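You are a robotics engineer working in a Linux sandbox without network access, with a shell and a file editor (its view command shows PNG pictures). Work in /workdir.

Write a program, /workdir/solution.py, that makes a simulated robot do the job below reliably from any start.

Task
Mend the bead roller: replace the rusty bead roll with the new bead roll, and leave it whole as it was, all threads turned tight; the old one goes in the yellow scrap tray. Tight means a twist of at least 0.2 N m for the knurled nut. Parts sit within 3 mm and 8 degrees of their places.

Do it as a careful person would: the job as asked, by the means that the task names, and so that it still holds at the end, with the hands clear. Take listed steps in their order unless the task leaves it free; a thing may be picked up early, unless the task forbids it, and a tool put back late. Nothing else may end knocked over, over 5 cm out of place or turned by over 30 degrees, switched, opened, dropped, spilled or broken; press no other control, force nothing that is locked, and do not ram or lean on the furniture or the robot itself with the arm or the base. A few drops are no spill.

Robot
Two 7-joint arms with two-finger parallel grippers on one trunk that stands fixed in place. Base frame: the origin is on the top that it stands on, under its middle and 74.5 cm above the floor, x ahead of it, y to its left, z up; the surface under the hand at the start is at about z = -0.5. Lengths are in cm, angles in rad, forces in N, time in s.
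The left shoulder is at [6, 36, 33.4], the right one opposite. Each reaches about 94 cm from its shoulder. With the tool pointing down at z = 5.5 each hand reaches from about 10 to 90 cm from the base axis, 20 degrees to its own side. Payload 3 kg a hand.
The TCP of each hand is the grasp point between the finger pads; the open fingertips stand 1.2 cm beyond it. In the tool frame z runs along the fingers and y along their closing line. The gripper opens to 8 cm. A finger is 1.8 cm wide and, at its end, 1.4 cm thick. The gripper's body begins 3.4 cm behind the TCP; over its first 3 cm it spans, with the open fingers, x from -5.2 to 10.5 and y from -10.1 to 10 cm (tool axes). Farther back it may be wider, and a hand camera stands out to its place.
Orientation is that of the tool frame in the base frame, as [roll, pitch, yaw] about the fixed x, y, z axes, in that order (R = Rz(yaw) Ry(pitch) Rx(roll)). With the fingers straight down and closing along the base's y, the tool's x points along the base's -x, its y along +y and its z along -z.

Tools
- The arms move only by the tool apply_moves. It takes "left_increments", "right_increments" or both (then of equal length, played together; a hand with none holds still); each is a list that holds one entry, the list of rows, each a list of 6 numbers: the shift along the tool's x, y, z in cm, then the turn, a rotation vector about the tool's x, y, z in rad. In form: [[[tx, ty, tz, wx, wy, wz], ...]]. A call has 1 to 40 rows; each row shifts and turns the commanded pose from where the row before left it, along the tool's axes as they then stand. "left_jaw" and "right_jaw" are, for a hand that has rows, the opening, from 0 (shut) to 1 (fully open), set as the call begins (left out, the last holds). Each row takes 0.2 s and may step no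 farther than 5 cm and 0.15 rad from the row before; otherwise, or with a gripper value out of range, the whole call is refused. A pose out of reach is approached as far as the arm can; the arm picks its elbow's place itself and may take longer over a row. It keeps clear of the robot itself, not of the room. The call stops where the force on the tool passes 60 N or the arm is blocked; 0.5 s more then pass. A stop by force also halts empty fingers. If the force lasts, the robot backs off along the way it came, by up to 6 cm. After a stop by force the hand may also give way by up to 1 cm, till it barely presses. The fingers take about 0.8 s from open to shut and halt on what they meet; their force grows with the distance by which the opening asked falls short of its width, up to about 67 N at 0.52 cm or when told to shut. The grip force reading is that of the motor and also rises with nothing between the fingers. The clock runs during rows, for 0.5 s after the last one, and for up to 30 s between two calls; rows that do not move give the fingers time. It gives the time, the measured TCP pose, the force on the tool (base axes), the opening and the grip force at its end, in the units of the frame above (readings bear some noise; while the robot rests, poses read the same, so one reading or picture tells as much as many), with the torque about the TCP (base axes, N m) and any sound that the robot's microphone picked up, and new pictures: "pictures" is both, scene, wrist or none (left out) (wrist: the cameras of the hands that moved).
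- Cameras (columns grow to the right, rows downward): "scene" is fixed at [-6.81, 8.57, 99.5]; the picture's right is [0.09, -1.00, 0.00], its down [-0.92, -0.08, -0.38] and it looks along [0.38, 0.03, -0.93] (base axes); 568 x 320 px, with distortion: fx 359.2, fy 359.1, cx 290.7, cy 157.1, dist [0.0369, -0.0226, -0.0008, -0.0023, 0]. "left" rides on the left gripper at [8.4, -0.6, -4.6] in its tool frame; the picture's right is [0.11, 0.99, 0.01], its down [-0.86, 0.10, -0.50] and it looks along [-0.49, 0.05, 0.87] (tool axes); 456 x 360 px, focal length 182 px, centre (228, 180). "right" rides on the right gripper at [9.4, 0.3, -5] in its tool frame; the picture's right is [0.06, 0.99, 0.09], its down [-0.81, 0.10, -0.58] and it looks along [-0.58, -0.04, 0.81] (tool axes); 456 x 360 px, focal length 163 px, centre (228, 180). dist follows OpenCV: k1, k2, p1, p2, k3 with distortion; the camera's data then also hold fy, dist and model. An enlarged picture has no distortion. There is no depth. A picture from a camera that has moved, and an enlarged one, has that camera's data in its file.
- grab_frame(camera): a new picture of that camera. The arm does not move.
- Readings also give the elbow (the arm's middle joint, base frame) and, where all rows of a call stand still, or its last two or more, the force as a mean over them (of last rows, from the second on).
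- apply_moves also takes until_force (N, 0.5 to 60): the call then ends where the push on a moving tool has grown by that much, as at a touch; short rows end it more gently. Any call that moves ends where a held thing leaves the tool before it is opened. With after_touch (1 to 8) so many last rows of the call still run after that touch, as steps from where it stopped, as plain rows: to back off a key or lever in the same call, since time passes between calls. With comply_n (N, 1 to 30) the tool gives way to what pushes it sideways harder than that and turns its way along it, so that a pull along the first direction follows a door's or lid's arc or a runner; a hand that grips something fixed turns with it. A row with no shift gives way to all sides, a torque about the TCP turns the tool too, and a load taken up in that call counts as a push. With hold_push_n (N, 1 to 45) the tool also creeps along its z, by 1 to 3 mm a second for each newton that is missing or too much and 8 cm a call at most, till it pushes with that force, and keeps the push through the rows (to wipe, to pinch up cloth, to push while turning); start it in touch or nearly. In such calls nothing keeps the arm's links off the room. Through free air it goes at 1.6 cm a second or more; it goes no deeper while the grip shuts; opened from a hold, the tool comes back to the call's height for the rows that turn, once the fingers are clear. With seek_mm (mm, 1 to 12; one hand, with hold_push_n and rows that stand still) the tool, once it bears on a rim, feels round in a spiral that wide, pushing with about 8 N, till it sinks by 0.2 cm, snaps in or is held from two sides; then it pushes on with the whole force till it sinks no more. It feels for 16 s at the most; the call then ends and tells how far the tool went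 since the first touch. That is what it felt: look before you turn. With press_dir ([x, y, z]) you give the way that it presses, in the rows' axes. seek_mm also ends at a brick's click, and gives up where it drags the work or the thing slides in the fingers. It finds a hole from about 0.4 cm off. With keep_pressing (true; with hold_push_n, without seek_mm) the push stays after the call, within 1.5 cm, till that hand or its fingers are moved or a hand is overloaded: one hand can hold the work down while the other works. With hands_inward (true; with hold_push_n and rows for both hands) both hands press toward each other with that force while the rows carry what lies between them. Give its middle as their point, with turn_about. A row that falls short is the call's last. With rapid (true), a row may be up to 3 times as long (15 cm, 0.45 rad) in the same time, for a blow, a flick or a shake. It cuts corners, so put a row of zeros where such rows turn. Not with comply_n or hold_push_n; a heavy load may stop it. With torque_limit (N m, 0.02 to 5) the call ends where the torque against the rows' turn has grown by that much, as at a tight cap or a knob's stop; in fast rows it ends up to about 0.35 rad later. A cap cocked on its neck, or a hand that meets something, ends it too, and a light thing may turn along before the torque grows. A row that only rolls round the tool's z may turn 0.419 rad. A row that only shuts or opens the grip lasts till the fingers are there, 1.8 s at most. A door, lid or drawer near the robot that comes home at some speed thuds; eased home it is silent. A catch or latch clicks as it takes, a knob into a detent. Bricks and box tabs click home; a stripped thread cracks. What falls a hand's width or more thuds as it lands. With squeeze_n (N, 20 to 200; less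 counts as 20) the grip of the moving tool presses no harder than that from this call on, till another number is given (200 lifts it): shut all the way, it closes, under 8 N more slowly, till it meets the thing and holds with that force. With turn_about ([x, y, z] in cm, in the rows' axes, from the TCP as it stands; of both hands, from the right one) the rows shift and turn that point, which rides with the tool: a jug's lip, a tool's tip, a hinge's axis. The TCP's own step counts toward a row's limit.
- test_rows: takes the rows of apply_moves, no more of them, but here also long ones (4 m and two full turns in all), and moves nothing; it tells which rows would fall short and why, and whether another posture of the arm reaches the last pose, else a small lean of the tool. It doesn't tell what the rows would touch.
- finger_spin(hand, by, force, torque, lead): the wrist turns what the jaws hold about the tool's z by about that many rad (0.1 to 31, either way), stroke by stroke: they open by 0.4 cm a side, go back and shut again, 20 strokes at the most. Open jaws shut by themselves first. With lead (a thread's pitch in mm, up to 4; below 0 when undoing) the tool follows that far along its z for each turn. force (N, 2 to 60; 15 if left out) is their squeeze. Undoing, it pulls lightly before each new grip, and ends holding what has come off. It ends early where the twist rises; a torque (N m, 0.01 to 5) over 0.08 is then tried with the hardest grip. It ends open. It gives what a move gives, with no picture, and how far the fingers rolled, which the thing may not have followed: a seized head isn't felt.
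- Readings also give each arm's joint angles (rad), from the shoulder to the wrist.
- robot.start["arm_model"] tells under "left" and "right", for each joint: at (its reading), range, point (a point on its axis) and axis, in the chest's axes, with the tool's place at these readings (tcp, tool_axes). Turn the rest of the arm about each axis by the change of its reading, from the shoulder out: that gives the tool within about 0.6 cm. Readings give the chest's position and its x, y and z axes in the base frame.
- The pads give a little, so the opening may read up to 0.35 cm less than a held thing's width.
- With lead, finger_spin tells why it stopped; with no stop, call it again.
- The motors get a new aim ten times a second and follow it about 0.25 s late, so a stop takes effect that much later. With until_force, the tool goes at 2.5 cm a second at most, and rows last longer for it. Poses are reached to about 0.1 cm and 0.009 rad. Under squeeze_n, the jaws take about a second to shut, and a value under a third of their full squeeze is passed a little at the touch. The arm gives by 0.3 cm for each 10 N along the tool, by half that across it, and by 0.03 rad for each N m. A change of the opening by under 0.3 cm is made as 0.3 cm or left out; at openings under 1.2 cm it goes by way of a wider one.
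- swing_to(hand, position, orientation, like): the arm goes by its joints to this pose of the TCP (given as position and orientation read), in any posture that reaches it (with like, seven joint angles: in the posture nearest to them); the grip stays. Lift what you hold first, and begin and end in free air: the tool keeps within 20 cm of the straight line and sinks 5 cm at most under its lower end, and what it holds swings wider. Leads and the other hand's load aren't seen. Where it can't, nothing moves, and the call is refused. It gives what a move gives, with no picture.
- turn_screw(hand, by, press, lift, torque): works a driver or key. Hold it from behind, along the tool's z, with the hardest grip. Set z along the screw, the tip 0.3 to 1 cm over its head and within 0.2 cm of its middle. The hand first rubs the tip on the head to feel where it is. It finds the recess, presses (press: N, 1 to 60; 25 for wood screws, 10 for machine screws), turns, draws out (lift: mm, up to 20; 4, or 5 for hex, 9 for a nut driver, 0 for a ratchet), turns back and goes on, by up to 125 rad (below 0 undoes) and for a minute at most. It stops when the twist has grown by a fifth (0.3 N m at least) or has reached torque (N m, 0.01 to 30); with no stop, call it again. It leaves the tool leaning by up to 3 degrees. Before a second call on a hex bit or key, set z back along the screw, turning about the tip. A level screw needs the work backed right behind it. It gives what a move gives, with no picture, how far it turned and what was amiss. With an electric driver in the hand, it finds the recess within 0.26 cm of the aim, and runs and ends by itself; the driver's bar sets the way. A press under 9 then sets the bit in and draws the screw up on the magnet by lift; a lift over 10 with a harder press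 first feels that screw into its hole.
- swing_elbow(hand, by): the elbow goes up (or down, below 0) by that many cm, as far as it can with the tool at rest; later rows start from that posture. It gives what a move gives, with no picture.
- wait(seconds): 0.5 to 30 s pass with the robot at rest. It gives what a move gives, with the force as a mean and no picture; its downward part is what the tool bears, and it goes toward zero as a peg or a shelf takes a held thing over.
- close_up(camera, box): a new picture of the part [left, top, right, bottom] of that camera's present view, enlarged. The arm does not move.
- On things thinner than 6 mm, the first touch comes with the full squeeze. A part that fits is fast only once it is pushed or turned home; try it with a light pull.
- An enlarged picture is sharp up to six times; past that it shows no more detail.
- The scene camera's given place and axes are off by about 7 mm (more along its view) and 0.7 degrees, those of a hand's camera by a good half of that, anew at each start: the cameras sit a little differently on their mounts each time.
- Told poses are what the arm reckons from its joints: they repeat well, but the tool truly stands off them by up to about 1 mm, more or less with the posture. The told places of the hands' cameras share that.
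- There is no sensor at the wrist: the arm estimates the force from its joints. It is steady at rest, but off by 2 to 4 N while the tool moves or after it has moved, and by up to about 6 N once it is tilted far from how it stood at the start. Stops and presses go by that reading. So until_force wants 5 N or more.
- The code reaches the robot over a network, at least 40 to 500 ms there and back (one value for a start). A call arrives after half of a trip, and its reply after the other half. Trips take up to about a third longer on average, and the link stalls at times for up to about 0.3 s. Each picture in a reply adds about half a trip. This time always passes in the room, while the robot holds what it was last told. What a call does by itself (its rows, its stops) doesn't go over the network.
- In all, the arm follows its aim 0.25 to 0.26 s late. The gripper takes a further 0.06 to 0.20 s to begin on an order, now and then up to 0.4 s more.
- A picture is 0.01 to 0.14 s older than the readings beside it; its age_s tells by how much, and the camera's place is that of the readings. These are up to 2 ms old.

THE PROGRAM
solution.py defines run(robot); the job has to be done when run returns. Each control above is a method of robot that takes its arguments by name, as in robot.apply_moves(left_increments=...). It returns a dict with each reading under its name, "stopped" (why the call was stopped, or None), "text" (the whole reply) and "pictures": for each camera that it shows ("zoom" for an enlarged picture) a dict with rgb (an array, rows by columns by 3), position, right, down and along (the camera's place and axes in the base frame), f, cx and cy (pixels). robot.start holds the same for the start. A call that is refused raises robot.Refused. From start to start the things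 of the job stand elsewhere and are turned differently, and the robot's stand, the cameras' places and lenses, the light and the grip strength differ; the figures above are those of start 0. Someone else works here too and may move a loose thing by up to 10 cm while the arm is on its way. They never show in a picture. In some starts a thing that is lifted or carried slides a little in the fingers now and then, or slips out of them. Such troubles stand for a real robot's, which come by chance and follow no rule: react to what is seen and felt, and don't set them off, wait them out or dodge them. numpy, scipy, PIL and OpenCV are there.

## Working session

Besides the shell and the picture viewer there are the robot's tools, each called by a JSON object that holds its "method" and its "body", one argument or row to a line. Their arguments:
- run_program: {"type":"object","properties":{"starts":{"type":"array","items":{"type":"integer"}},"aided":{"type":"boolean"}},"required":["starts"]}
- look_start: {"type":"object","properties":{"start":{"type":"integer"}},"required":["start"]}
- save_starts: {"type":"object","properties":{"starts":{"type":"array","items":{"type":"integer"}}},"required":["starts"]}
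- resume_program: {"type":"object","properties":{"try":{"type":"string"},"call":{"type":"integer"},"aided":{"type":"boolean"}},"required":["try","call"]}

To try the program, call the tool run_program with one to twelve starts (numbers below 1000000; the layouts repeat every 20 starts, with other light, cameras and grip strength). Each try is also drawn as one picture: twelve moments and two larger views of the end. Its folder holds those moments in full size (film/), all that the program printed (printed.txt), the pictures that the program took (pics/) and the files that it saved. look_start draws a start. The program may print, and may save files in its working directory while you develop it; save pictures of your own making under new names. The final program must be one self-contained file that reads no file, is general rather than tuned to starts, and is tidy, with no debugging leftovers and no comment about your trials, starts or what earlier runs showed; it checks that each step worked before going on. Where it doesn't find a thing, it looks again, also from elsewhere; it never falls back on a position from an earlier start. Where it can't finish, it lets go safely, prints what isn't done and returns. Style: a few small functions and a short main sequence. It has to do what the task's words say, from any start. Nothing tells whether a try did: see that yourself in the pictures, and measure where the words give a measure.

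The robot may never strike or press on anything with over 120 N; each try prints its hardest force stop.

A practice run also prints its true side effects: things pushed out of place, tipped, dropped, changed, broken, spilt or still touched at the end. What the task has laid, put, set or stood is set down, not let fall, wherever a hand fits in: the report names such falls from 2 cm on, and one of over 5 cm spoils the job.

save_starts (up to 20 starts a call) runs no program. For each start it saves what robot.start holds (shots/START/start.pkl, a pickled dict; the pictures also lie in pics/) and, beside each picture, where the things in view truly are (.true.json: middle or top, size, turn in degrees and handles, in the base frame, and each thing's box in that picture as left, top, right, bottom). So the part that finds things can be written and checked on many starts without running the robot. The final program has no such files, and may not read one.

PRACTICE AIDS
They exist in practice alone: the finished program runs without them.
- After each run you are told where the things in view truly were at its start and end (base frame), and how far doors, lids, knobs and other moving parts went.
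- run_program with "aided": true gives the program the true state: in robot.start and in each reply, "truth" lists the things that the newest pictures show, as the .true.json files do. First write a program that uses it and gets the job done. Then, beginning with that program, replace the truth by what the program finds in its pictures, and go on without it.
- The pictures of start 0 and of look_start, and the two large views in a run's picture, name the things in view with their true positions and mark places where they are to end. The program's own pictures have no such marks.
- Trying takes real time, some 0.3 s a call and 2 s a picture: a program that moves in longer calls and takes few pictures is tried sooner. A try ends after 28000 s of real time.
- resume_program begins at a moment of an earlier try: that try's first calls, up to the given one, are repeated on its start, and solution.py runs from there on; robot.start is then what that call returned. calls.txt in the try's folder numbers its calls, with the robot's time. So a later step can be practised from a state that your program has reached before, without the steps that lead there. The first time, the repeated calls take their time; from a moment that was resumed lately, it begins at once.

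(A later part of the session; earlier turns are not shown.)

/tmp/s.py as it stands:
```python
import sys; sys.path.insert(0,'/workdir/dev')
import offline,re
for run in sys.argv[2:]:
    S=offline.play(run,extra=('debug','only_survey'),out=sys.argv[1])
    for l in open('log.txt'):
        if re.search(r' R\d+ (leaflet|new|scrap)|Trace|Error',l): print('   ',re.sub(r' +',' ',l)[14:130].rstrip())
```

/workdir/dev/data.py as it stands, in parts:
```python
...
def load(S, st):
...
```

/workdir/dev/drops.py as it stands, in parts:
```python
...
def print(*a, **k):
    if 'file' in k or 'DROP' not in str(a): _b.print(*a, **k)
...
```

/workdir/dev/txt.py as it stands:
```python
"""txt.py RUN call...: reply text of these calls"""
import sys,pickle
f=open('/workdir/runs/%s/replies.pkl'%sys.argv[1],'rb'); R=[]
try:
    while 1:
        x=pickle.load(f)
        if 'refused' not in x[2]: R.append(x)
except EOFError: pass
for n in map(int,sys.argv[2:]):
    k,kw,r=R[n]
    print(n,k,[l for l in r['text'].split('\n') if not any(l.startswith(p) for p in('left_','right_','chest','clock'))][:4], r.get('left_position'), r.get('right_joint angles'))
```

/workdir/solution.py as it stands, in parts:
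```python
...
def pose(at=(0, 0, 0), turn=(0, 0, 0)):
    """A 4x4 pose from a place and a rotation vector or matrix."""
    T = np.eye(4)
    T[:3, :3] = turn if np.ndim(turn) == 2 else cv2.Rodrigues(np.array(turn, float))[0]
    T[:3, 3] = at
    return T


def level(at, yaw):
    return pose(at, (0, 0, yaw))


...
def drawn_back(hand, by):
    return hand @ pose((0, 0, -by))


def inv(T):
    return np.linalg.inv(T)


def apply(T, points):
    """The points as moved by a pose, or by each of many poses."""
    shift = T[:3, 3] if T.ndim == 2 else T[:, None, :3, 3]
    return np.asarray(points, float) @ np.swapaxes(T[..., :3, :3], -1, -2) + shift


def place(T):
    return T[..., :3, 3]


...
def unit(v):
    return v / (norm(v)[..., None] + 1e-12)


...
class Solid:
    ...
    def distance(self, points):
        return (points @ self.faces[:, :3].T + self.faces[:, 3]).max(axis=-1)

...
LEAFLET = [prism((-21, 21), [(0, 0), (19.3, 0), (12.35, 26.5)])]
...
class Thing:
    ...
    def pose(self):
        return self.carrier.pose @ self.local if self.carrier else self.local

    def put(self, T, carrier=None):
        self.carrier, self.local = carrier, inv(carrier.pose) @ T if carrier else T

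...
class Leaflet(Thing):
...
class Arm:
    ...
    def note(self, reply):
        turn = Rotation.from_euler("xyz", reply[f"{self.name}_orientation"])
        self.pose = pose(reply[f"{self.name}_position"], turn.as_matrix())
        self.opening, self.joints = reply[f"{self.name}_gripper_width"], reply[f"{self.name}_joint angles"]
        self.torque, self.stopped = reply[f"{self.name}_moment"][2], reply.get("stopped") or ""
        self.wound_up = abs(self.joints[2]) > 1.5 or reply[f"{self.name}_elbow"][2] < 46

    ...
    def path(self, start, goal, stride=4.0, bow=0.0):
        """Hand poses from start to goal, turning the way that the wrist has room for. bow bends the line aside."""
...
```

```bash
cd /workdir && ls runs | tail -30 | tr '\n' ' '; cat dev/lg.py; cat dev/debug.py; cat dev/drops.py; cat dev/build.py
```

```text
035_start77 035_start78 035_start79 035_start80 035_start81 035_start82 035_start83 036_start72 036_start73 036_start74 036_start75 036_start76 036_start77 036_start78 036_start79 036_start80 036_start81 036_start82 036_start83 off off2 off_start10 off_start2 off_start31 off_start41 off_start5 off_start53 off_start55 off_start59 off_start6 """lg.py RUN from to : compact log lines;  lg.py RUN t [before after]: around troubles"""
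import sys,re
L=open('/workdir/runs/%s/log.txt'%sys.argv[1]).read().split('\n')
def short(l,q='q' in sys.argv):
    if not q: l=re.sub(r' q \[.*?\]','',l)
    l=re.sub(r'stopped in row (\d+) \(\w+ hand\): ',r'STOP\1 ',l).replace('the force on the tool changed by as much as was asked','touch')
    l=re.sub(r'; the commanded pose.*','',l).replace('apply_ ','').replace("'",'').replace('until_force','uf').replace('squeeze_n','sq').replace('right_','').replace('left_','').replace('torque_limit','tl')
    return re.sub(r' +',' ',l).replace('[ ','[').replace(' ]',']')[:210]
if sys.argv[2]=='t':
    b,a=int(sys.argv[3]),int(sys.argv[4]); keep=set(); n=0
    for i,l in enumerate(L):
        if 'TROUBLE' in l and n<int((sys.argv+[99])[5]): keep|=set(range(max(0,i-b),min(len(L),i+a+1))); n+=1
    for i in sorted(keep): print(('' if i-1 in keep else '--\n')+short(L[i]))
else:
    for l in L:
        w=l.split()
        if len(w)>1 and w[1].isdigit() and int(sys.argv[2])<=int(w[1])<=int(sys.argv[3]): print(short(l))


# ================================================================ debugging wrapper (development only)
import time as _time, pickle as _pickle, traceback as _tb, os as _os
np.set_printoptions(precision=2, suppress=True, linewidth=200)
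_D = dict(clock=0, calls=0, truth=[], n=0, depth=0, pics=0, quiet=0, shares=[])
_LOG = open('log.txt', 'w'); _REC = open('replies.pkl', 'wb')
def _log(*a):
    print('%6.1f %3d' % (_D['clock'], _D['calls']), ' ' * _D['depth'], *a, file=_LOG, flush=True)
_NAMES = {'bead roller': 'bead roller frame', 'keeper': 'bearing keeper', 'rusty roll': 'rusty bead roll', 'new roll': 'new bead roll', 'leaflet': 'bead roller leaflet'}
def _err(thing):
    if thing.lost: return 'lost'
    c = apply(thing.pose, thing.middle)
    ts = [t for t in _D['truth'] if t['name'] == _NAMES.get(thing.name, thing.name) and 'centre' in t]
    if not ts: return 'at %s' % c
    t = min(ts, key=lambda t: norm(c - t['centre']))
    return 'ERR %s yaw %.0f tilt %s/%.0f' % (c - t['centre'], np.degrees(wrap(2 * (heading(thing.pose) - np.radians(t['yaw']))) / 2), t['tilt'], np.degrees(tilt(thing.pose)))
def _record(k, kw, r):
    r = dict(r); r['pictures'] = {c: {a: b for a, b in p.items() if a != 'rgb'} for c, p in (r.get('pictures') or {}).items()}
    _pickle.dump((k, kw, r), _REC); _REC.flush()
class _Robot:
    def __init__(s, r): s.r = r; s.start = r.start; s.Refused = r.Refused; _record('start', {}, r.start)
    def __getattr__(s, k):
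        f = getattr(s.r, k)
        def g(**kw):
            try: r = f(**kw)
            except s.Refused as e:
                _log('!! REFUSED', k, e); _record(k, kw, dict(refused=str(e))); raise
            _record(k, kw, r); _D['calls'] += 1; _D['clock'] = r.get('clock', _D['clock'])
            if r.get('pictures'):
                _D['pics'] += 1; names = {t['name'] for t in r.get('truth') or []}
                _D['truth'] = (r.get('truth') or []) + [t for t in _D['truth'] if t['name'] not in names]
            else:
                h = kw.get('hand') or ('left' if 'left_increments' in kw else 'right')
                if h + '_position' in r:
                    rows = kw.get(h + '_increments', [[]])[0]
                    _log('.', k[:6], h[0], len(rows), {a: (round(b, 2) if isinstance(b, float) else b) for a, b in kw.items() if 'incr' not in a and a not in ('hand', 'turn_about', 'position', 'orientation', 'like')} or '', np.array(r[h + '_position']), 'F', np.array(r[h + '_ft_force']), 'Mz', r[h + '_moment'][2], 'w', r[h + '_gripper_width'], 'q', np.array(r[h + '_joint angles']), (r['stopped'] or '')[:150], *[l for l in r['text'].split('\n') if 'sound' in l or 'heard' in l or 'short' in l])
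            return r
        return g
def _trace(name):
    f = globals()[name]
    def g(*a, **k):
        _log('>', name, *[x.name for x in a if isinstance(x, (Thing, Arm))]); _D['depth'] += 1
        try:
            r = f(*a, **k)
            if isinstance(r, (bool, float, np.floating, np.bool_)): _log('=', name, round(float(r), 3))
            return r
        except Trouble as t:
            if not hasattr(t, 'told'): t.told = 1; _log('!! TROUBLE', t)
            raise
        finally: _D['depth'] -= 1
    g.__name__ = name; globals()[name] = g
for _n in 'overlook size_up withdraw unscrew lay_aside scrap fit start_thread screw_on find inspect turn_over put_on_mat reach_for lift lower holds_fast guide_in twist_home slide_roller drag_out'.split():
    if _n in globals(): _trace(_n)
_share = share
def share(*a):
    r = _share(*a); _D['shares'] = _D['shares'][-1:] + [r]; return r
_edge_votes = edge_votes
def edge_votes(view, things, which):
    _D['last'] = _D.get('last', [])[-3:] + [(view, things)]; return _edge_votes(view, things, which)
def _overlay(pairs, name):
    ims = []
    for view, things in pairs:
        im = (255 * (view.rgb / 255.) ** 0.7).astype(np.uint8)
        pts, nr = edge_points(view, things, 0, 3) if things else ([], [])
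        if len(pts):
            px = view.pixels(apply(things[0][1], pts)); g, w = nearest_edges(view, px, nr, 3)
            for p, ok in zip(px.round().astype(int), (abs(g) < 1.2) & (w > 0.2)): im[p[1], p[0]] = (0, 255, 0) if ok else (255, 0, 0)
        ims.append(cv2.resize(im, (456, 360), interpolation=cv2.INTER_AREA) if len(pairs) > 1 else im)
    cv2.imwrite(name, np.hstack(ims)[..., ::-1], [cv2.IMWRITE_JPEG_QUALITY, 92])
_measure = Scene.measure
def _m(self, views, thing, leeway, reaches=NEAR):
    before = thing.local.copy(); t = _time.process_time()
    ok = _measure(self, views, thing, leeway, reaches)
    if _D['quiet']:
        _D['tries'].append((round(float(ok), 2), np.array(_D['shares']), _err(thing))); return ok
    d = inv(before) @ thing.local; _D['n'] += 1
    _log('m%03d' % _D['n'], thing.name, 'OK' if ok else 'NO', getattr(thing.carrier, 'name', '-')[:5], 'sc', np.array(_D['shares']), 'd', place(thing.local) - place(before), np.round(turn_of(d), 3).tolist(), _err(thing), '%.1fs' % (_time.process_time() - t))
    _overlay(_D['last'][-len(views):], 'm%03d.jpg' % _D['n'])
    return ok
Scene.measure = _m
_recognise = Scene.recognise
def _r(self, views, thing, guesses, *a):
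    t = _time.process_time(); _D['quiet'] += 1; _D['tries'] = []
    try: ok = _recognise(self, views, thing, guesses, *a)
    finally: _D['quiet'] -= 1
    _D['n'] += 1; tries = sorted(_D['tries'], key=lambda x: -x[1] @ (1, .45))
    _log('R%03d' % _D['n'], thing.name, 'OK' if ok else 'NO', len(guesses), len(tries), _err(thing), '%.1fs' % (_time.process_time() - t), *['%s' % x[1] for x in tries[:3]])
    _overlay([(v.zoom, [] if thing.lost else [(thing.solids, v.zoom.from_base @ thing.pose)] + self.in_the_way(v.zoom, [thing])) for v in views], 'm%03d.jpg' % _D['n'])
    return ok
Scene.recognise = _r
_choose = choose_grip
def choose_grip(scene, part, *a, **k):
    t = _time.process_time(); cost, arm, grip = _choose(scene, part, *a, **k); h = part.pose @ grip
    _log('grip %.1f' % cost, arm.name, place(h), 'in part', place(grip), 'lean %.2f twist %.2f strain %.2f clear %.2f' % (lean(h), arm.twist(h), arm.strain(h), scene.clearance(apply(h, hand_points(part.width + SLACK)), [part])), '%.1fs' % (_time.process_time() - t))
    return cost, arm, grip
_scene_init = Scene.__init__
def _i(self, robot):
    _D['scene'] = self; _scene_init(self, robot)
Scene.__init__ = _i
_run = run
def run(robot):
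    t = _time.time()
    try: _run(_Robot(robot))
    except Exception: _log(_tb.format_exc()); print(_tb.format_exc()[-200:])
    print('clock %.0f calls %d pics %d real %.0f cpu %.0f' % (_D['clock'], _D['calls'], _D['pics'], _time.time() - t, _time.process_time()))

# practice probe: lets each part fall once per step somewhere along its (planned, clear) way, to exercise the recovery
_rng = np.random.default_rng(); _follow = Arm.follow; _attempt = attempt
def attempt(step, scene, *parts):
    _D['drop'] = True
    return _attempt(step, scene, *parts)
def _f(self, poses, **options):
    if self.load and _D['drop'] and not options and len(poses) >= 3 and norm(place(poses[0] - poses[-1])[:2]) > 6:
        _D['drop'] = False; k = int(_rng.integers(0, len(poses) + 1))
        if k: _follow(self, poses[:k])
        part = self.unload(); part.lose()
        _follow(self, poses[k:k + 2], opening=part.width + 0.8)
        raise Trouble('DROP ' + part.name[:3])
    return _follow(self, poses, **options)
Arm.follow = _f
import builtins as _b
def print(*a, **k):
    if 'file' in k or 'DROP' not in str(a): _b.print(*a, **k)
_find = find
def find(scene, thing):
    try: return _find(scene, thing)
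    except Trouble as t:
        if 'nowhere' in str(t): raise RuntimeError(str(t))
        raise
import sys,glob
fs=sorted(glob.glob('/workdir/dev/src/*.py'))+['/workdir/dev/%s.py'%a for a in sys.argv[1:]]
s=''.join(open(f).read() for f in fs); compile(s,'solution.py','exec'); open('/workdir/solution.py','w').write(s); print(s.count('\n'),'lines')
```

```bash
cd /workdir && grep -n "TROUBLE" runs/036_start77/log.txt | head -30 | cut -c1-150; python3 dev/lg.py 036_start77 t 12 1 4 | tail -60
```

```text
91: 162.1  74    !! TROUBLE DROP knu
275: 491.9 234    !! TROUBLE DROP knu
317: 588.1 286   !! TROUBLE the bead roller was not where it had been
345: 644.4 317   !! TROUBLE the bead roller was not where it had been
389: 700.1 347    !! TROUBLE DROP bri
411: 743.2 374    !! TROUBLE the hand met something on its way to the bridge bar
420: 750.3 380    !! TROUBLE the hand met something on its way to the bridge bar
429: 757.9 386    !! TROUBLE the hand met something on its way to the bridge bar
438: 764.9 392    !! TROUBLE the hand met something on its way to the bridge bar
447: 771.9 398    !! TROUBLE the hand met something on its way to the bridge bar
456: 779.2 404    !! TROUBLE the hand met something on its way to the bridge bar
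465: 787.2 410    !! TROUBLE the hand met something on its way to the bridge bar
--
 145.4 68 = holds_fast 1.0
 149.0 69 . l 12 {jaw: 0.5} [17.87 2.7 12.17] F [0.1 1.1 -0.8] Mz 0.16 w 4.0 
 152.6 70 . l 10 {sq: 30, jaw: 0.0} [17.76 2.76 12.24] F [-4.3 2. 2.3] Mz 0.19 w 2.7 
 152.6 70 > holds_fast left
 153.4 71 . l 1 [17.89 2.77 12.54] F [0. 0.3 -0.4] Mz 0.16 w 2.7 
 153.4 71 = holds_fast 0.0
 153.4 71 > lift left knurled nut
 154.6 72 . l 3 {uf: 15} [17.84 2.77 13.83] F [0.1 0.7 -1.1] Mz 0.23 w 2.7 
 154.6 72 > lay_aside knurled nut
 154.6 72 > put_on_mat left
 161.0 73 . l 2 [23.16 -1.12 11.18] F [-0.8 -0.4 0.] Mz 0.18 w 2.7 
 162.1 74 . l 2 {jaw: 0.45} [23.07 -5.06 8.41] F [0.8 1.5 -0.8] Mz 0.1 w 3.6 heard: thud
 162.1 74 !! TROUBLE DROP knu
 162.1 74 > find knurled nut
--
 482.1 229 . r 1 [32.44 7.52 12.04] F [3.1 0. 0.5] Mz -0.1 w 2.78 
 482.1 229 = holds_fast 1.0
 485.4 230 . r 12 {jaw: 0.5} [32.44 7.58 12.06] F [3.2 0.4 -0.1] Mz 0.0 w 3.98 
 488.8 231 . r 10 {sq: 30, jaw: 0.0} [32.46 7.53 12.13] F [1.3 -1.3 3.7] Mz -0.11 w 2.77 
 488.8 231 > holds_fast right
 489.5 232 . r 1 [32.42 7.5 12.45] F [1.3 -1.4 0.6] Mz -0.12 w 2.77 
 489.5 232 = holds_fast 0.0
 489.5 232 > lift right knurled nut
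 490.7 233 . r 3 {uf: 15} [32.45 7.55 13.74] F [2.5 -0.3 1.] Mz -0.12 w 2.77 
 490.7 233 > lay_aside knurled nut
 490.7 233 > put_on_mat right
 491.9 234 . r 2 {jaw: 0.45} [32.36 7.5 18.74] F [3.4 -1.1 0.9] Mz -0.07 w 3.58 
 491.9 234 !! TROUBLE DROP knu
 491.9 234 > find knurled nut
--
 558.4 266 . r 4 [32.38 7.52 24.08] F [2.6 -0.6 -0.3] Mz -0.08 w 4.0 
 561.6 267 . r 13 {jaw: 0.62} [30.47 15.38 27.93] F [2.7 -0.5 0.] Mz 0.01 w 5.0 
 565.3 269 . r 14 {jaw: 0.62} [32.41 7.5 28.03] F [2. 0.2 1.8] Mz -0.08 w 5.0 
 568.9 271 . r 14 {jaw: 0.62} [32.37 7.52 28.07] F [0.4 -2.3 1.2] Mz 0.02 w 5.0 
 572.5 273 . r 14 {jaw: 0.62} [32.39 7.52 28.06] F [0.9 0. 1.1] Mz -0.01 w 5.0 
 572.5 274 > inspect bead roller
 576.7 275 . r 15 {jaw: 0.62} [30.58 9.9 24.18] F [2.3 0.5 -0.1] Mz 0.1 w 5.0 
 580.4 278 . r 14 {jaw: 0.62} [32.03 1.95 24.12] F [1.9 -0.7 1.] Mz 0.04 w 5.0 
 584.2 281 . r 14 {jaw: 0.62} [31.98 2.01 24.25] F [1.8 1.4 -0.6] Mz 0.0 w 5.0 
 588.1 284 . r 15 {jaw: 0.62} [28.01 2.04 24.3] F [2.7 -0.8 0.8] Mz -0.01 w 5.0 
 588.1 286 R065 bead roller OK 4 4 ERR [0.03 0.11 0.05] yaw 1 tilt 0/0 3.0s [0.92 0.92] [0.92 0.92] [0.89 0.93]
 588.1 286 = inspect 1.0
 588.1 286 !! TROUBLE the bead roller was not where it had been
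 588.1 286 > unscrew knurled nut
--
 614.6 297 . r 4 [32.33 7.8 24.02] F [2.5 -1.1 2.1] Mz -0.05 w 3.97 
 617.9 298 . r 13 {jaw: 0.62} [30.39 15.63 27.94] F [2.7 0.5 1.2] Mz 0.02 w 4.97 
 621.5 300 . r 14 {jaw: 0.62} [32.38 7.69 27.99] F [0. -0.6 1.1] Mz -0.03 w 4.97 
 625.1 302 . r 14 {jaw: 0.62} [32.34 7.86 27.99] F [2.9 0.1 1.] Mz -0.01 w 4.97 
 628.7 304 . r 14 {jaw: 0.62} [32.32 7.86 27.96] F [2.4 0. 2.2] Mz -0.03 w 4.97 
 628.7 305 > inspect bead roller
 633.0 306 . r 15 {jaw: 0.62} [33.04 7.94 24.25] F [2.3 -0.2 0.4] Mz 0.02 w 4.97 
 636.8 309 . r 14 {jaw: 0.62} [33.97 0.04 24.19] F [4.2 -0.9 0.7] Mz -0.07 w 4.97 
 640.7 312 . r 15 {jaw: 0.62} [29.99 -0.02 24.26] F [2.9 1.3 2.1] Mz -0.03 w 4.97 
 644.4 315 . r 14 {jaw: 0.62} [29.96 -0.05 24.19] F [3.5 -0.9 2.1] Mz -0.03 w 4.97 
 644.4 317 R072 bead roller OK 4 4 ERR [0.08 0.05 -0.] yaw -0 tilt 0/0 2.9s [0.81 0.96] [0.6 0.9] [0.36 0.91]
 644.4 317 = inspect 1.0
 644.4 317 !! TROUBLE the bead roller was not where it had been
 644.4 317 > unscrew knurled nut
```

```bash
cd /workdir && python3 dev/lg.py 036_start77 243 266 | cut -c1-190; echo ...;  python3 dev/lg.py 036_start77 286 296 | cut -c1-190; echo ...; python3 dev/lg.py 036_start77 317 335 | cut -c1-190
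```

```text
 506.9 243 > inspect knurled nut
 510.8 244 . r 14 {jaw: 0.62} [30.05 14.85 20.34] F [2.3 0.2 1.3] Mz 0.04 w 4.97 
 514.5 247 . r 14 {jaw: 0.62} [31.97 6.99 20.22] F [1.7 0.6 0.] Mz -0.06 w 4.97 
 518.3 250 . r 14 {jaw: 0.62} [31.94 7.02 20.17] F [3.2 -0.9 0.2] Mz 0.04 w 4.97 
 522.0 253 . r 14 {jaw: 0.62} [31.95 6.98 20.21] F [-1.3 0.2 2.7] Mz 0.0 w 4.97 
 522.0 255 R057 knurled nut OK 1 50 ERR [0.06 0.04 0.08] yaw 75 tilt 0/0 13.6s [0.85 0.98] [0.84 0.98] [0.84 0.98]
 522.0 255 = inspect 1.0
 522.0 255 > unscrew knurled nut
 522.0 255 grip 0.2 right [32.47 7.55 11.96] in part [0. 0. 1.55] lean 0.00 twist -1.88 strain 0.00 clear 1.27 0.0s
 522.0 255 > reach_for knurled nut right
 542.3 256 . r 27 {jaw: 0.5} [32.54 7.57 19.13] F [2.1 -0.2 -0.9] Mz -0.04 w 3.9 
 542.3 257 m058 bead roller OK - sc [0.95 1.] d [0.02 0.03 -0.01] [0.0, 0.0, 0.001] ERR [0.1 0. -0.02] yaw -0 tilt 0/0 0.1s
 542.3 258 m059 knurled nut OK bead sc [0.75 0.99] d [0.01 0.02 -0.02] [0.0, -0.001, -0.005] ERR [0.07 0.05 0.05] yaw 75 tilt 0/0 0.0s
 542.3 258 m060 knurled nut OK bead sc [0.78 0.99] d [0.05 0.02 0.03] [0.0, -0.004, -0.044] ERR [0.04 0.05 0.11] yaw 72 tilt 0/0 0.1s
 545.1 259 . r 4 {uf: 9} [32.46 7.58 14.96] F [3. 0.3 0.9] Mz -0.02 w 3.9 
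 545.1 260 m061 bead roller OK - sc [0.93 1.] d [-0.05 -0.01 0.01] [0.0, 0.0, -0.001] ERR [0.05 -0.01 -0.01] yaw -0 tilt 0/0 0.1s
 545.1 261 m062 knurled nut OK bead sc [0.83 0.98] d [0.01 -0.02 0.01] [-0.0, -0.001, -0.004] ERR [-0.03 0.04 0.13] yaw 72 tilt 0/0 0.1s
 547.8 262 . r 8 {uf: 9} [32.4 7.5 12.03] F [2.6 1.4 1.2] Mz -0.03 w 3.9 
 554.6 263 . r 30 {sq: 200, jaw: 0.0} [32.32 7.78 12.03] F [2.2 6.8 0.5] Mz -0.85 w 2.7 
 556.6 264 . r 4 {jaw: 0.5} [32.39 7.49 11.98] F [2.3 0.5 0.1] Mz 0.05 w 4.0 
 556.6 265 m063 bead roller NO - sc [0.28 0.6] d [0. 0. 0.] [0.0, 0.0, 0.0] ERR [-2.35 3.39 -0.01] yaw -32 tilt 0/0 0.1s
 556.6 265 m064 bead roller NO - sc [0.28 0.61] d [0. 0. 0.] [0.0, 0.0, 0.0] ERR [-2.35 3.39 -0.01] yaw -32 tilt 0/0 0.1s
 556.6 265 > find bead roller
 558.4 266 . r 4 [32.38 7.52 24.08] F [2.6 -0.6 -0.3] Mz -0.08 w 4.0 
...
 588.1 286 R065 bead roller OK 4 4 ERR [0.03 0.11 0.05] yaw 1 tilt 0/0 3.0s [0.92 0.92] [0.92 0.92] [0.89 0.93]
 588.1 286 = inspect 1.0
 588.1 286 !! TROUBLE the bead roller was not where it had been
 588.1 286 > unscrew knurled nut
 588.1 286 grip 0.2 right [32.32 7.8 12.08] in part [0. 0. 1.55] lean 0.00 twist -1.88 strain 0.00 clear 1.34 0.0s
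 588.1 286 > reach_for knurled nut right
 598.0 287 . r 27 {jaw: 0.5} [32.35 7.8 19.12] F [2.1 -1.4 -0.3] Mz -0.02 w 4.0 
 598.0 288 m066 bead roller OK - sc [0.8 0.89] d [0.01 0.02 -0.01] [0.0, 0.0, -0.004] ERR [0.04 0.13 0.03] yaw 0 tilt 0/0 0.1s
 598.0 289 m067 knurled nut OK bead sc [0.8 0.98] d [0. 0. -0.09] [-0.0, 0.0, 0.002] ERR [-0.05 -0. 0.11] yaw 71 tilt 0/0 0.0s
 600.8 290 . r 4 {uf: 9} [32.35 7.82 15.01] F [2.8 -1.8 0.9] Mz 0.05 w 4.0 
 600.8 291 m068 bead roller OK - sc [0.91 0.86] d [-0.01 -0.01 -0.03] [0.0, 0.0, 0.003] ERR [0.03 0.11 0.] yaw 1 tilt 0/0 0.1s
 600.8 292 m069 knurled nut OK bead sc [0.82 0.99] d [0. -0.01 0.05] [-0.001, -0.0, -0.003] ERR [-0.08 0. 0.12] yaw 71 tilt 0/0 0.1s
 603.6 293 . r 8 {uf: 9} [32.32 7.8 11.96] F [2.2 -0.6 0.7] Mz 0.05 w 4.0 
 610.6 294 . r 30 {sq: 200, jaw: 0.0} [32.27 8.02 11.91] F [0.8 5.2 1.9] Mz -0.66 w 2.77 
 612.8 295 . r 4 {jaw: 0.5} [32.34 7.83 11.94] F [1.4 -0.4 1.4] Mz 0.02 w 3.97 
 612.8 296 m070 bead roller NO - sc [0.38 0.71] d [0. 0. 0.] [0.0, 0.0, 0.0] ERR [-3.07 1.41 0.] yaw -27 tilt 0/0 0.1s
 612.8 296 m071 bead roller NO - sc [0.36 0.73] d [0. 0. 0.] [0.0, 0.0, 0.0] ERR [-3.07 1.41 0.] yaw -27 tilt 0/0 0.1s
 612.8 296 > find bead roller
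...
 644.4 317 R072 bead roller OK 4 4 ERR [0.08 0.05 -0.] yaw -0 tilt 0/0 2.9s [0.81 0.96] [0.6 0.9] [0.36 0.91]
 644.4 317 = inspect 1.0
 644.4 317 !! TROUBLE the bead roller was not where it had been
 644.4 317 > unscrew knurled nut
 644.4 317 grip 0.6 right [32.23 7.98 12.01] in part [0. 0. 1.55] lean 0.00 twist -1.94 strain 0.00 clear 1.32 0.0s
 644.4 317 > reach_for knurled nut right
 654.2 318 . r 27 {jaw: 0.5} [32.26 8. 19.12] F [2.8 -0.7 1.1] Mz 0.0 w 3.97 
 654.2 319 m073 bead roller OK - sc [0.9 0.93] d [0.01 0.03 -0.] [0.0, 0.0, -0.002] ERR [0.09 0.09 -0.01] yaw -0 tilt 0/0 0.1s
 654.2 320 m074 knurled nut OK bead sc [0.79 0.98] d [-0.02 -0.01 -0.] [-0.0, 0.0, -0.003] ERR [-0.05 0.04 0.12] yaw 71 tilt 0/0 0.0s
 656.9 321 . r 4 {uf: 9} [32.22 7.96 15.] F [2.2 0.6 0.6] Mz 0.07 w 3.97 
 656.9 322 m075 bead roller OK - sc [0.89 0.85] d [0.02 -0.03 -0.] [0.0, 0.0, 0.001] ERR [0.11 0.06 -0.01] yaw -0 tilt 0/0 0.1s
 656.9 323 m076 knurled nut OK bead sc [0.81 0.99] d [-0.02 -0.01 -0.01] [-0.0, -0.0, -0.004] ERR [-0.05 0.03 0.11] yaw 71 tilt 0/0 0.0s
 659.7 324 . r 8 {uf: 9} [32.19 8.09 11.92] F [2.1 -1.4 1.1] Mz 0.1 w 3.97 
 666.7 325 . r 30 {sq: 200, jaw: 0.0} [32.23 8.01 11.91] F [1. 1.1 2.] Mz 0.1 w 2.77 
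 668.6 326 . r 4 {jaw: 0.5} [32.22 8.03 11.91] F [1. 0. 0.] Mz 0.11 w 3.97 
 668.6 327 m077 bead roller OK - sc [0.92 0.85] d [-0.03 -0. -0.01] [0.0, 0.0, 0.001] ERR [0.08 0.06 -0.02] yaw -0 tilt 0/0 0.1s
 672.5 328 . r 10 {sq: 30, jaw: 0.0} [32.25 8.07 12.] F [6.6 1. 0.5] Mz -0.02 w 2.81 
 672.5 328 > holds_fast right
 673.3 329 . r 1 [32.21 8.03 12.27] F [3.5 0.1 0.4] Mz 0.0 w 2.81 
 673.3 329 = holds_fast 0.0
 673.3 329 > lift right knurled nut
 674.5 330 . r 3 {uf: 15} [32.21 8.06 13.58] F [2.7 -0.2 -1.2] Mz 0.0 w 2.81 
 674.5 330 > lay_aside knurled nut
 674.5 330 > put_on_mat right
 676.8 331 . r 8 [29.94 20.98 5.75] F [3.2 -0.3 0.4] Mz 0.08 w 2.81 
 676.8 333 m078 knurled nut OK right sc [0.84 1.] d [0.01 -0.01 -0.03] [0.004, 0.001, 0.0] ERR [0.03 0.07 0.09] yaw 37 tilt 1/0 0.1s
 678.8 334 . r 1 {uf: 9} [30.01 20.96 3.2] F [3.1 0. 1.7] Mz 0.03 w 2.81 
 678.8 334 > lower right
 681.8 335 . r 12 {uf: 6} [30.06 21.1 1.27] F [4. 0. 5.5] Mz 0.08 w 2.81 
 681.8 335 = lower 0.056
```

```bash
cd /workdir && grep -n "TROUBLE\|REFUSED" runs/036_start78/log.txt | cut -c1-150 | tail -4; n=$(grep "REFUSED" runs/036_start78/log.txt | head -1 | awk '{print $2}'); python3 dev/lg.py 036_start78 $((n-16)) $n q | cut -c1-220
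```

```text
412: 743.8 337   !! TROUBLE DROP rus
488: 870.2 406    !! TROUBLE DROP new
530: 944.0 437     !! REFUSED apply_moves row 1 steps farther than a row can; nothing moved
535: 948.3 439    !! TROUBLE DROP new
 904.5 422 . l 14 {jaw: 0.62} [35.1 19.95 17.29] F [-0.2 -0.2 0.8] Mz 0.06 w 4.97 q [0.51 -0.35 -0.01 2.93 -0.01 0.56 -0.77] 
 908.7 425 . l 14 {jaw: 0.62} [34.99 19.98 17.28] F [-1.1 0.7 -1.2] Mz 0.13 w 4.97 q [0.19 -0.38 0.38 2.92 0.25 0.59 1.04] 
 908.7 427 R113 new roll OK 1 1 ERR [0.11 -0.22 0.] yaw -1 tilt 94/4 0.3s [0.72 0.99]
 908.7 427 = inspect 1.0
 908.7 427 grip 36.6 left [23.75 29.48 1.9] in part [2.51 0.04 0.23] lean 0.55 twist -0.01 strain 1.70 clear 0.22 3.7s
 908.7 427 > turn_over new roll
 908.7 427 > reach_for new roll left
 925.1 428 . l 21 {jaw: 0.53} [25.41 22.58 7.8] F [0.5 0.9 0.3] Mz 0.1 w 4.27 q [0.45 0.06 0.33 2.83 -0.44 0.91 -0.14] 
 925.1 429 m114 new roll OK - sc [0.73 1.] d [-0.13 0.06 -0.01] [0.0, 0.003, 0.006] ERR [-0.02 -0.16 -0.01] yaw -0 tilt 94/4 0.1s
 925.1 429 m115 new roll OK - sc [0.74 1.] d [-0.12 0.02 -0.01] [0.001, 0.03, 0.006] ERR [-0.01 -0.2 -0.01] yaw -0 tilt 94/3 0.1s
 927.9 430 . l 4 {uf: 9} [24.79 25.04 4.51] F [1.1 1.1 1.4] Mz 0.12 w 4.27 q [0.43 0.19 0.28 2.84 -0.58 0.84 -0.05] 
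 927.9 431 m116 new roll OK - sc [0.81 1.] d [-0.02 0.04 -0.04] [-0.0, -0.021, -0.001] ERR [-0.03 -0.16 -0.04] yaw -0 tilt 94/4 0.1s
 930.7 432 . l 8 {uf: 9} [24.27 26.93 2.25] F [1.4 0.8 2.] Mz 0.19 w 4.27 q [0.41 0.26 0.21 2.86 -0.71 0.75 0.03] 
 932.5 433 . l 1 {sq: 45, jaw: 0.0} [24.27 26.92 2.26] F [1. 0.7 2.2] Mz 0.2 w 1.08 q [0.41 0.26 0.21 2.86 -0.71 0.75 0.03] 
 932.5 433 > lift left new roll
 934.3 434 . l 6 {uf: 15} [24.27 26.89 5.11] F [-0.8 -0.4 -4.3] Mz -0.04 w 1.08 q [0.41 0.12 0.26 2.91 -0.59 0.8 -0.07] 
 934.3 434 > put_on_mat left
 941.9 435 . l 17 [53.22 49.53 6.37] F [-0.3 0.7 -4.8] Mz 0.12 w 1.1 q [-0.05 0.68 -0.12 1.83 -0.25 1.37 -0.29] 
 941.9 436 m117 new roll OK left sc [0.31 1.] d [-0.35 0.05 0.51] [0.001, -0.092, -0.006] ERR [0.16 0.03 0.96] yaw -0 tilt 98/3 0.1s
 941.9 436 m118 new roll OK left sc [0.72 1.] d [-1.06 -0.04 1.16] [0.0, -0.24, 0.009] ERR [0.17 -0.06 0.] yaw 0 tilt 98/11 0.1s
 941.9 436 m119 new roll OK left sc [0.33 1.] d [-0.06 0.06 0.25] [0.001, -0.029, -0.008] ERR [0.16 0.03 0.98] yaw -0 tilt 98/3 0.0s
 941.9 436 m120 new roll OK left sc [0.39 1.] d [-0.11 0.03 0.16] [0.001, -0.028, -0.004] ERR [-0.02 0.06 0.73] yaw 0 tilt 98/3 0.1s
 941.9 436 m121 new roll NO left sc [0.19 1.] d [0. 0. 0.] [0.0, -0.0, 0.0] ERR [0.25 -0.06 1.94] yaw 0 tilt 98/7 0.0s
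 941.9 436 m122 new roll NO left sc [0.29 1.] d [0. 0. 0.] [0.0, -0.0, 0.0] ERR [-0.03 0.02 1.66] yaw 0 tilt 98/7 0.0s
 941.9 436 m123 new roll OK left sc [0.53 1.] d [-0.41 -0.02 0.31] [0.0, -0.086, 0.005] ERR [0.41 -0.11 0.28] yaw 0 tilt 98/11 0.0s
 941.9 436 m124 new roll OK left sc [0.74 1.] d [-0.45 -0.04 0.28] [-0.0, -0.085, 0.006] ERR [0.17 -0.05 -0.01] yaw 0 tilt 98/11 0.0s
 941.9 436 m125 new roll NO left sc [0.18 0.6] d [0. 0. 0.] [-0.0, -0.0, 0.0] ERR [0.27 -0.08 2.36] yaw 0 tilt 98/11 0.1s
 941.9 436 m126 new roll NO left sc [0.22 0.75] d [0. 0. 0.] [-0.0, -0.0, 0.0] ERR [-0. 0. 2.08] yaw 0 tilt 98/11 0.0s
 941.9 436 m127 new roll OK left sc [0.72 1.] d [0.05 -0.04 0.33] [-0.0, -0.009, 0.005] ERR [0.21 -0.07 0.08] yaw 0 tilt 98/12 0.0s
 941.9 436 m128 new roll OK left sc [0.76 1.] d [0.04 -0.04 0.] [-0.001, -0.012, 0.005] ERR [0.16 -0.05 0.02] yaw 0 tilt 98/12 0.0s
 944.0 437 . l 2 {uf: 9} [53.23 49.41 6.17] F [-0.5 1. -5.9] Mz 0.14 w 1.08 q [-0.05 0.7 -0.12 1.8 -0.25 1.41 -0.3] STOP1 the arm was blocked
 944.0 437 > lower left
 944.0 437 !! REFUSED apply_moves row 1 steps farther than a row can; nothing moved
 944.0 437 > withdraw
 944.0 437 > put_on_mat left
```

```bash
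cd /workdir && python3 dev/txt.py 036_start78 435 437 | cut -c1-400; grep -c "was blocked" runs/03[3-6]_*/log.txt | grep -v ":0"; grep -h -B1 "was blocked" runs/03[3-6]_*/log.txt | cut -c1-230 | head -30
```

```text
435 apply_moves ["left joints allow a turn about the tool's z of: [3.84, -3.142]"] [53.22, 49.53, 6.37] [0.724, -0.585, -0.838, 2.269, -0.412, 1.607, 0.091]
437 apply_moves ["left joints allow a turn about the tool's z of: [3.84, -3.142]", 'the left forearm leant on something, up to 23 N', 'stops so far: 1', 'stopped in row 1 (left hand): the arm was blocked; the commanded pose is now the measured one'] [53.23, 49.41, 6.17] [0.724, -0.583, -0.838, 2.269, -0.412, 1.607, 0.091]
runs/035_start82/log.txt:4
runs/036_start78/log.txt:1
 405.7 188    m051 knurled nut OK right sc [0.64 1.  ] d [-0.39  0.   -0.01] [0.003, 0.118, 0.0] ERR [-0.26  0.02 -0.15] yaw -88 tilt 26/2 0.1s
 408.6 189    . apply_ r 1 {'until_force': 9} [ 52.6  -20.44   6.14] F [-1.1 -2.5 -0.6] Mz -0.36 w 2.76 q [ 0.74  0.81 -0.56  1.75  0.52  1.55 -0.1 ] stopped in row 1 (right hand): the arm was blocked (forearm on something outside
 408.6 189    > lower right
 410.4 190     . apply_ r 16 {'until_force': 6} [ 52.62 -20.41   6.51] F [-0.9 -1.9 -0.3] Mz -0.3 w 2.76 q [ 0.72  0.82 -0.55  1.71  0.51  1.6  -0.09] stopped in row 5 (right hand): the arm was blocked (forearm on something outsid
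--
1403.7 682    m218 keeper OK right sc [0.97 1.  ] d [-0.14 -0.02  0.07] [0.004, -0.018, -0.002] ERR [-0.01  0.03 -0.19] yaw -8 tilt 100/100 0.1s
1405.2 683    . apply_ r 1 {'until_force': 9} [ 47.15 -23.49   5.78] F [ 0.9 -2.4 -3. ] Mz 0.11 w 2.6 q [ 1.65  0.98 -0.69  2.63  1.08 -0.41 -2.47] stopped in row 1 (right hand): the arm was blocked; the commanded pose is now the 
1405.2 683    > lower right
1408.4 684     . apply_ r 14 {'until_force': 6} [ 47.18 -23.26   2.9 ] F [ 2.2 -4.5 -4.1] Mz 0.22 w 2.6 q [ 1.58  1.03 -0.63  2.6   0.98 -0.44 -2.35] stopped in row 13 (right hand): the arm was blocked (forearm on something outsid
--
 941.9 436    m128 new roll OK left sc [0.76 1.  ] d [ 0.04 -0.04  0.  ] [-0.001, -0.012, 0.005] ERR [ 0.16 -0.05  0.02] yaw 0 tilt 98/12 0.0s
 944.0 437    . apply_ l 2 {'until_force': 9} [53.23 49.41  6.17] F [-0.5  1.  -5.9] Mz 0.14 w 1.08 q [-0.05  0.7  -0.12  1.8  -0.25  1.41 -0.3 ] stopped in row 1 (left hand): the arm was blocked; the commanded pose is now the mea
```

```bash
cd /workdir && cat > dev/leant.py <<'E'
"""leant.py RUN... : replies that tell of links leaning on something"""
import sys,pickle,glob,re
for pat in sys.argv[1:]:
  for d in sorted(glob.glob('/workdir/runs/%s*'%pat)):
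    try: f=open(d+'/replies.pkl','rb')
    except: continue
    n=-1
    while 1:
        try: k,kw,r=pickle.load(f)
        except EOFError: break
        n+=1
        for l in r.get('text','').split('\n'):
            if 'leant' in l or 'outside' in l or 'brush' in l:
                h='left' if 'left' in l else 'right'
                print(d[-11:],n,l[:70],r[h+'_position'],r[h+'_elbow'])
E
python3 dev/leant.py 033 034 035 036 | head -40; python3 - <<'E'
import pickle
f=open('/workdir/runs/036_start78/replies.pkl','rb')
k,kw,r=pickle.load(f)
print([ (t['name'],t.get('centre'),t.get('size'),t.get('yaw')) for t in r['truth']])
print(r['arm_model']['left'])
E
```

```text
035_start82 186 the right forearm leant on something, up to 21 N [51.85, -20.71, 6.16] [29.1, -20.5, 50.49]
035_start82 189 the right forearm leant on something, up to 70 N [52.6, -20.44, 6.14] [29.49, -20.57, 50.1]
035_start82 189 stopped in row 1 (right hand): the arm was blocked (forearm on somethi [52.6, -20.44, 6.14] [29.49, -20.57, 50.1]
035_start82 190 the right forearm leant on something, up to 71 N [52.62, -20.41, 6.51] [29.9, -20.78, 49.7]
035_start82 190 stopped in row 5 (right hand): the arm was blocked (forearm on somethi [52.62, -20.41, 6.51] [29.9, -20.78, 49.7]
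035_start82 191 the right forearm leant on something, up to 9 N [55.45, -20.48, 9.15] [30.81, -21.7, 49.11]
035_start82 683 the right forearm leant on something, up to 28 N [47.15, -23.49, 5.78] [9.01, -5.9, 45.79]
035_start82 684 the right forearm leant on something, up to 68 N [47.18, -23.26, 2.9] [10.59, -5.48, 44.11]
035_start82 684 stopped in row 13 (right hand): the arm was blocked (forearm on someth [47.18, -23.26, 2.9] [10.59, -5.48, 44.11]
035_start82 685 the right forearm leant on something, up to 17 N [44.4, -21.75, 5.35] [4.59, -5.6, 45.28]
035_start82 688 the right forearm leant on something, up to 19 N [44.45, -21.71, 21.43] [6.91, -16.8, 59.81]
036_start78 437 the left forearm leant on something, up to 23 N [53.23, 49.41, 6.17] [32.61, 38.29, 52.18]
036_start79 266 the right wrist leant on something, up to 4 N [38.47, -1.81, 9.4] [19.32, -14.51, 54.11]
[('bead roller frame', [25.8, 10.5, 5.0], [19.0, 10.4, 10.5], -144.0), ('new bead roll', [33.8, 38.3, 2.9], [11.4, 3.5, 3.5], 97.0), ('bridge bar', [25.8, 10.5, 9.0], [18.2, 2.8, 0.8], -144.0), ('bearing keeper', [29.6, 13.3, 7.5], [2.0, 2.7, 2.3], -144.0), ('bearing keeper', [21.9, 7.7, 7.5], [2.0, 2.7, 2.3], -144.0), ('knurled nut', [31.9, 15.0, 10.2], [2.8, 2.7, 1.3], 149.0), ('knurled nut', [19.6, 6.0, 10.1], [2.8, 2.7, 1.3], -144.0), ('rusty bead roll', [25.8, 10.5, 5.7], [11.4, 3.5, 3.5], -144.0), ('yellow scrap tray', None, [19.0, 10.9], -130.0), ('bead roller leaflet', [60.8, 15.6, 13.0], [42.0, 19.3, 26.5], -91.0), ('scrap tray', [36.2, -11.2, 1.2], [20.3, 12.0, 2.9], -130.0), ('roll rest', [33.9, 38.3, 1.4], [14.2, 7.6, 3.4], -83.0)]
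{'at': [0.08587, -0.46478, 0.09285, 2.41658, 0.0473, 1.18578, 0.1508], 'range': [[-2.86234, 2.86234], [-1.72788, 1.72788], [-2.86234, 2.86234], [0.10472, 3.03687], [-2.86234, 2.86234], [-0.57596, 3.12414], [-3.64774, 2.07694]], 'point': [[6.0, 36.0, 0.0], [6.0, 36.0, 0.0], [-8.11, 37.22, 28.25], [-0.86, 35.82, 31.93], [37.34, 29.59, 25.25], [37.34, 29.59, 25.25], [46.06, 28.24, 14.58]], 'axis': [[0.0, 0.0, -1.0], [0.0858, 0.9963, 0.0], [0.4466, -0.0385, -0.8939], [0.1679, 0.9849, 0.0415], [-0.9171, 0.1406, 0.3731], [0.1507, 0.9886, -0.0023], [-0.0023, 0.0027, 1.0]], 'slides': [False, False, False, False, False, False, False], 'tcp': [46.09, 28.21, 4.58], 'tool_axes': [[-1.0, 0.0004, -0.0023], [0.0004, 1.0, -0.0027], [0.0023, -0.0027, -1.0]]}
```

```bash
cd /workdir && python3 dev/build.py && cp solution.py /tmp/S.py && cat > /tmp/fa.py <<'E'
import sys,pickle,glob,re
sys.path.insert(0,'/tmp'); from S import *
for pat in sys.argv[1:]:
  for d in sorted(glob.glob('/workdir/runs/%s*'%pat)):
    f=open(d+'/replies.pkl','rb'); n=-1; L=None; best=(99,); hits=[]
    while 1:
        try: k,kw,r=pickle.load(f)
        except EOFError: break
        n+=1
        if L is None:
            t=[t for t in r.get('truth') or [] if 'leaflet' in t['name']]
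            if not t: continue
            t=t[0]; L=Leaflet('l','grey',LEAFLET); L.put(level((*t['centre'][:2],-.3),np.radians(t['yaw']))@pose((0,-9.65,0)))
        if 'text' not in r: continue
        for h,s in (('left',1),('right',-1)):
            T=pose(r[h+'_position'],Rotation.from_euler('xyz',r[h+'_orientation']).as_matrix())
            w=place(drawn_back(T,21)); p=w-9*unit((w-(6,36*s,0))*(1,1,0)); g=L.solids[0].distance(apply(inv(L.pose),p))
            best=min(best,(round(g,1),n,h,r[h+'_position']))
            if h+' forearm leant' in r['text']: hits.append(round(g,1))
    print(d[-11:],best,hits)
E
python3 /tmp/fa.py 033 034 035_start82 036_start78 | sed 's/np.float64//g'
```

```text
1524 linesTraceback (most recent call last):
  File "/tmp/fa.py", line 16, in <module>
    T=pose(r[h+'_position'],Rotation.from_euler('xyz',r[h+'_orientation']).as_matrix())
           ~^^^^^^^^^^^^^^^
KeyError: 'left_position'
```

```bash
cd /workdir && sed -i "s/if 'text' not in r: continue/if 'left_position' not in r: continue/" /tmp/fa.py && python3 /tmp/fa.py 033 034 035_start82 036_start78 | sed 's/np.float64//g'
```

```text
033_start40 ((13.1), 0, 'right', [64.08, -12.06, 38.21]) []
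033_start41 ((15.7), 365, 'right', [45.89, -24.19, 5.12]) []
033_start43 ((15.8), 208, 'left', [43.52, 56.17, 1.39]) []
033_start47 ((14.7), 139, 'right', [38.95, -18.08, 2.53]) []
033_start52 ((15.1), 116, 'right', [54.06, -35.91, 5.27]) []
033_start53 ((15.9), 139, 'right', [48.13, -8.9, 1.67]) []
033_start54 ((12.8), 193, 'left', [41.93, 54.01, 5.26]) []
033_start55 ((11.5), 184, 'left', [52.22, 37.7, 1.47]) []
033_start56 ((13.4), 0, 'right', [66.93, -4.64, 30.71]) []
033_start57 ((18.6), 146, 'right', [54.06, -17.9, 3.23]) []
033_start58 ((20.2), 186, 'right', [42.31, 6.06, 2.06]) []
033_start59 ((14.0), 247, 'right', [68.75, -28.12, 5.79]) []
034_start60 ((10.0), 0, 'right', [63.21, -11.13, 29.02]) []
034_start61 ((18.3), 288, 'right', [33.29, -1.74, 1.54]) []
034_start62 ((13.3), 0, 'left', [62.55, 14.69, 37.6]) []
034_start63 ((15.2), 0, 'right', [63.06, 0.13, 34.56]) []
034_start64 ((17.3), 138, 'right', [41.97, -11.95, 2.47]) []
034_start65 ((20.8), 212, 'right', [44.94, 21.2, 2.06]) []
034_start66 ((19.8), 109, 'right', [42.09, 18.02, 1.22]) []
034_start67 ((12.5), 0, 'right', [57.28, -4.22, 34.82]) []
034_start68 ((12.0), 0, 'right', [66.35, -8.94, 34.96]) []
034_start69 ((16.1), 0, 'right', [66.66, -15.55, 36.41]) []
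034_start70 ((19.8), 121, 'right', [48.12, -20.94, 1.33]) []
034_start71 ((18.5), 125, 'right', [48.17, -26.88, 5.48]) []
035_start82 ((14.2), 221, 'right', [56.2, -20.93, 1.64]) [(14.9), (14.9), (14.8), (15.0), (25.2), (24.0), (27.0), (33.8)]
036_start78 ((7.3), 437, 'left', [53.23, 49.41, 6.17]) [(7.3)]
```

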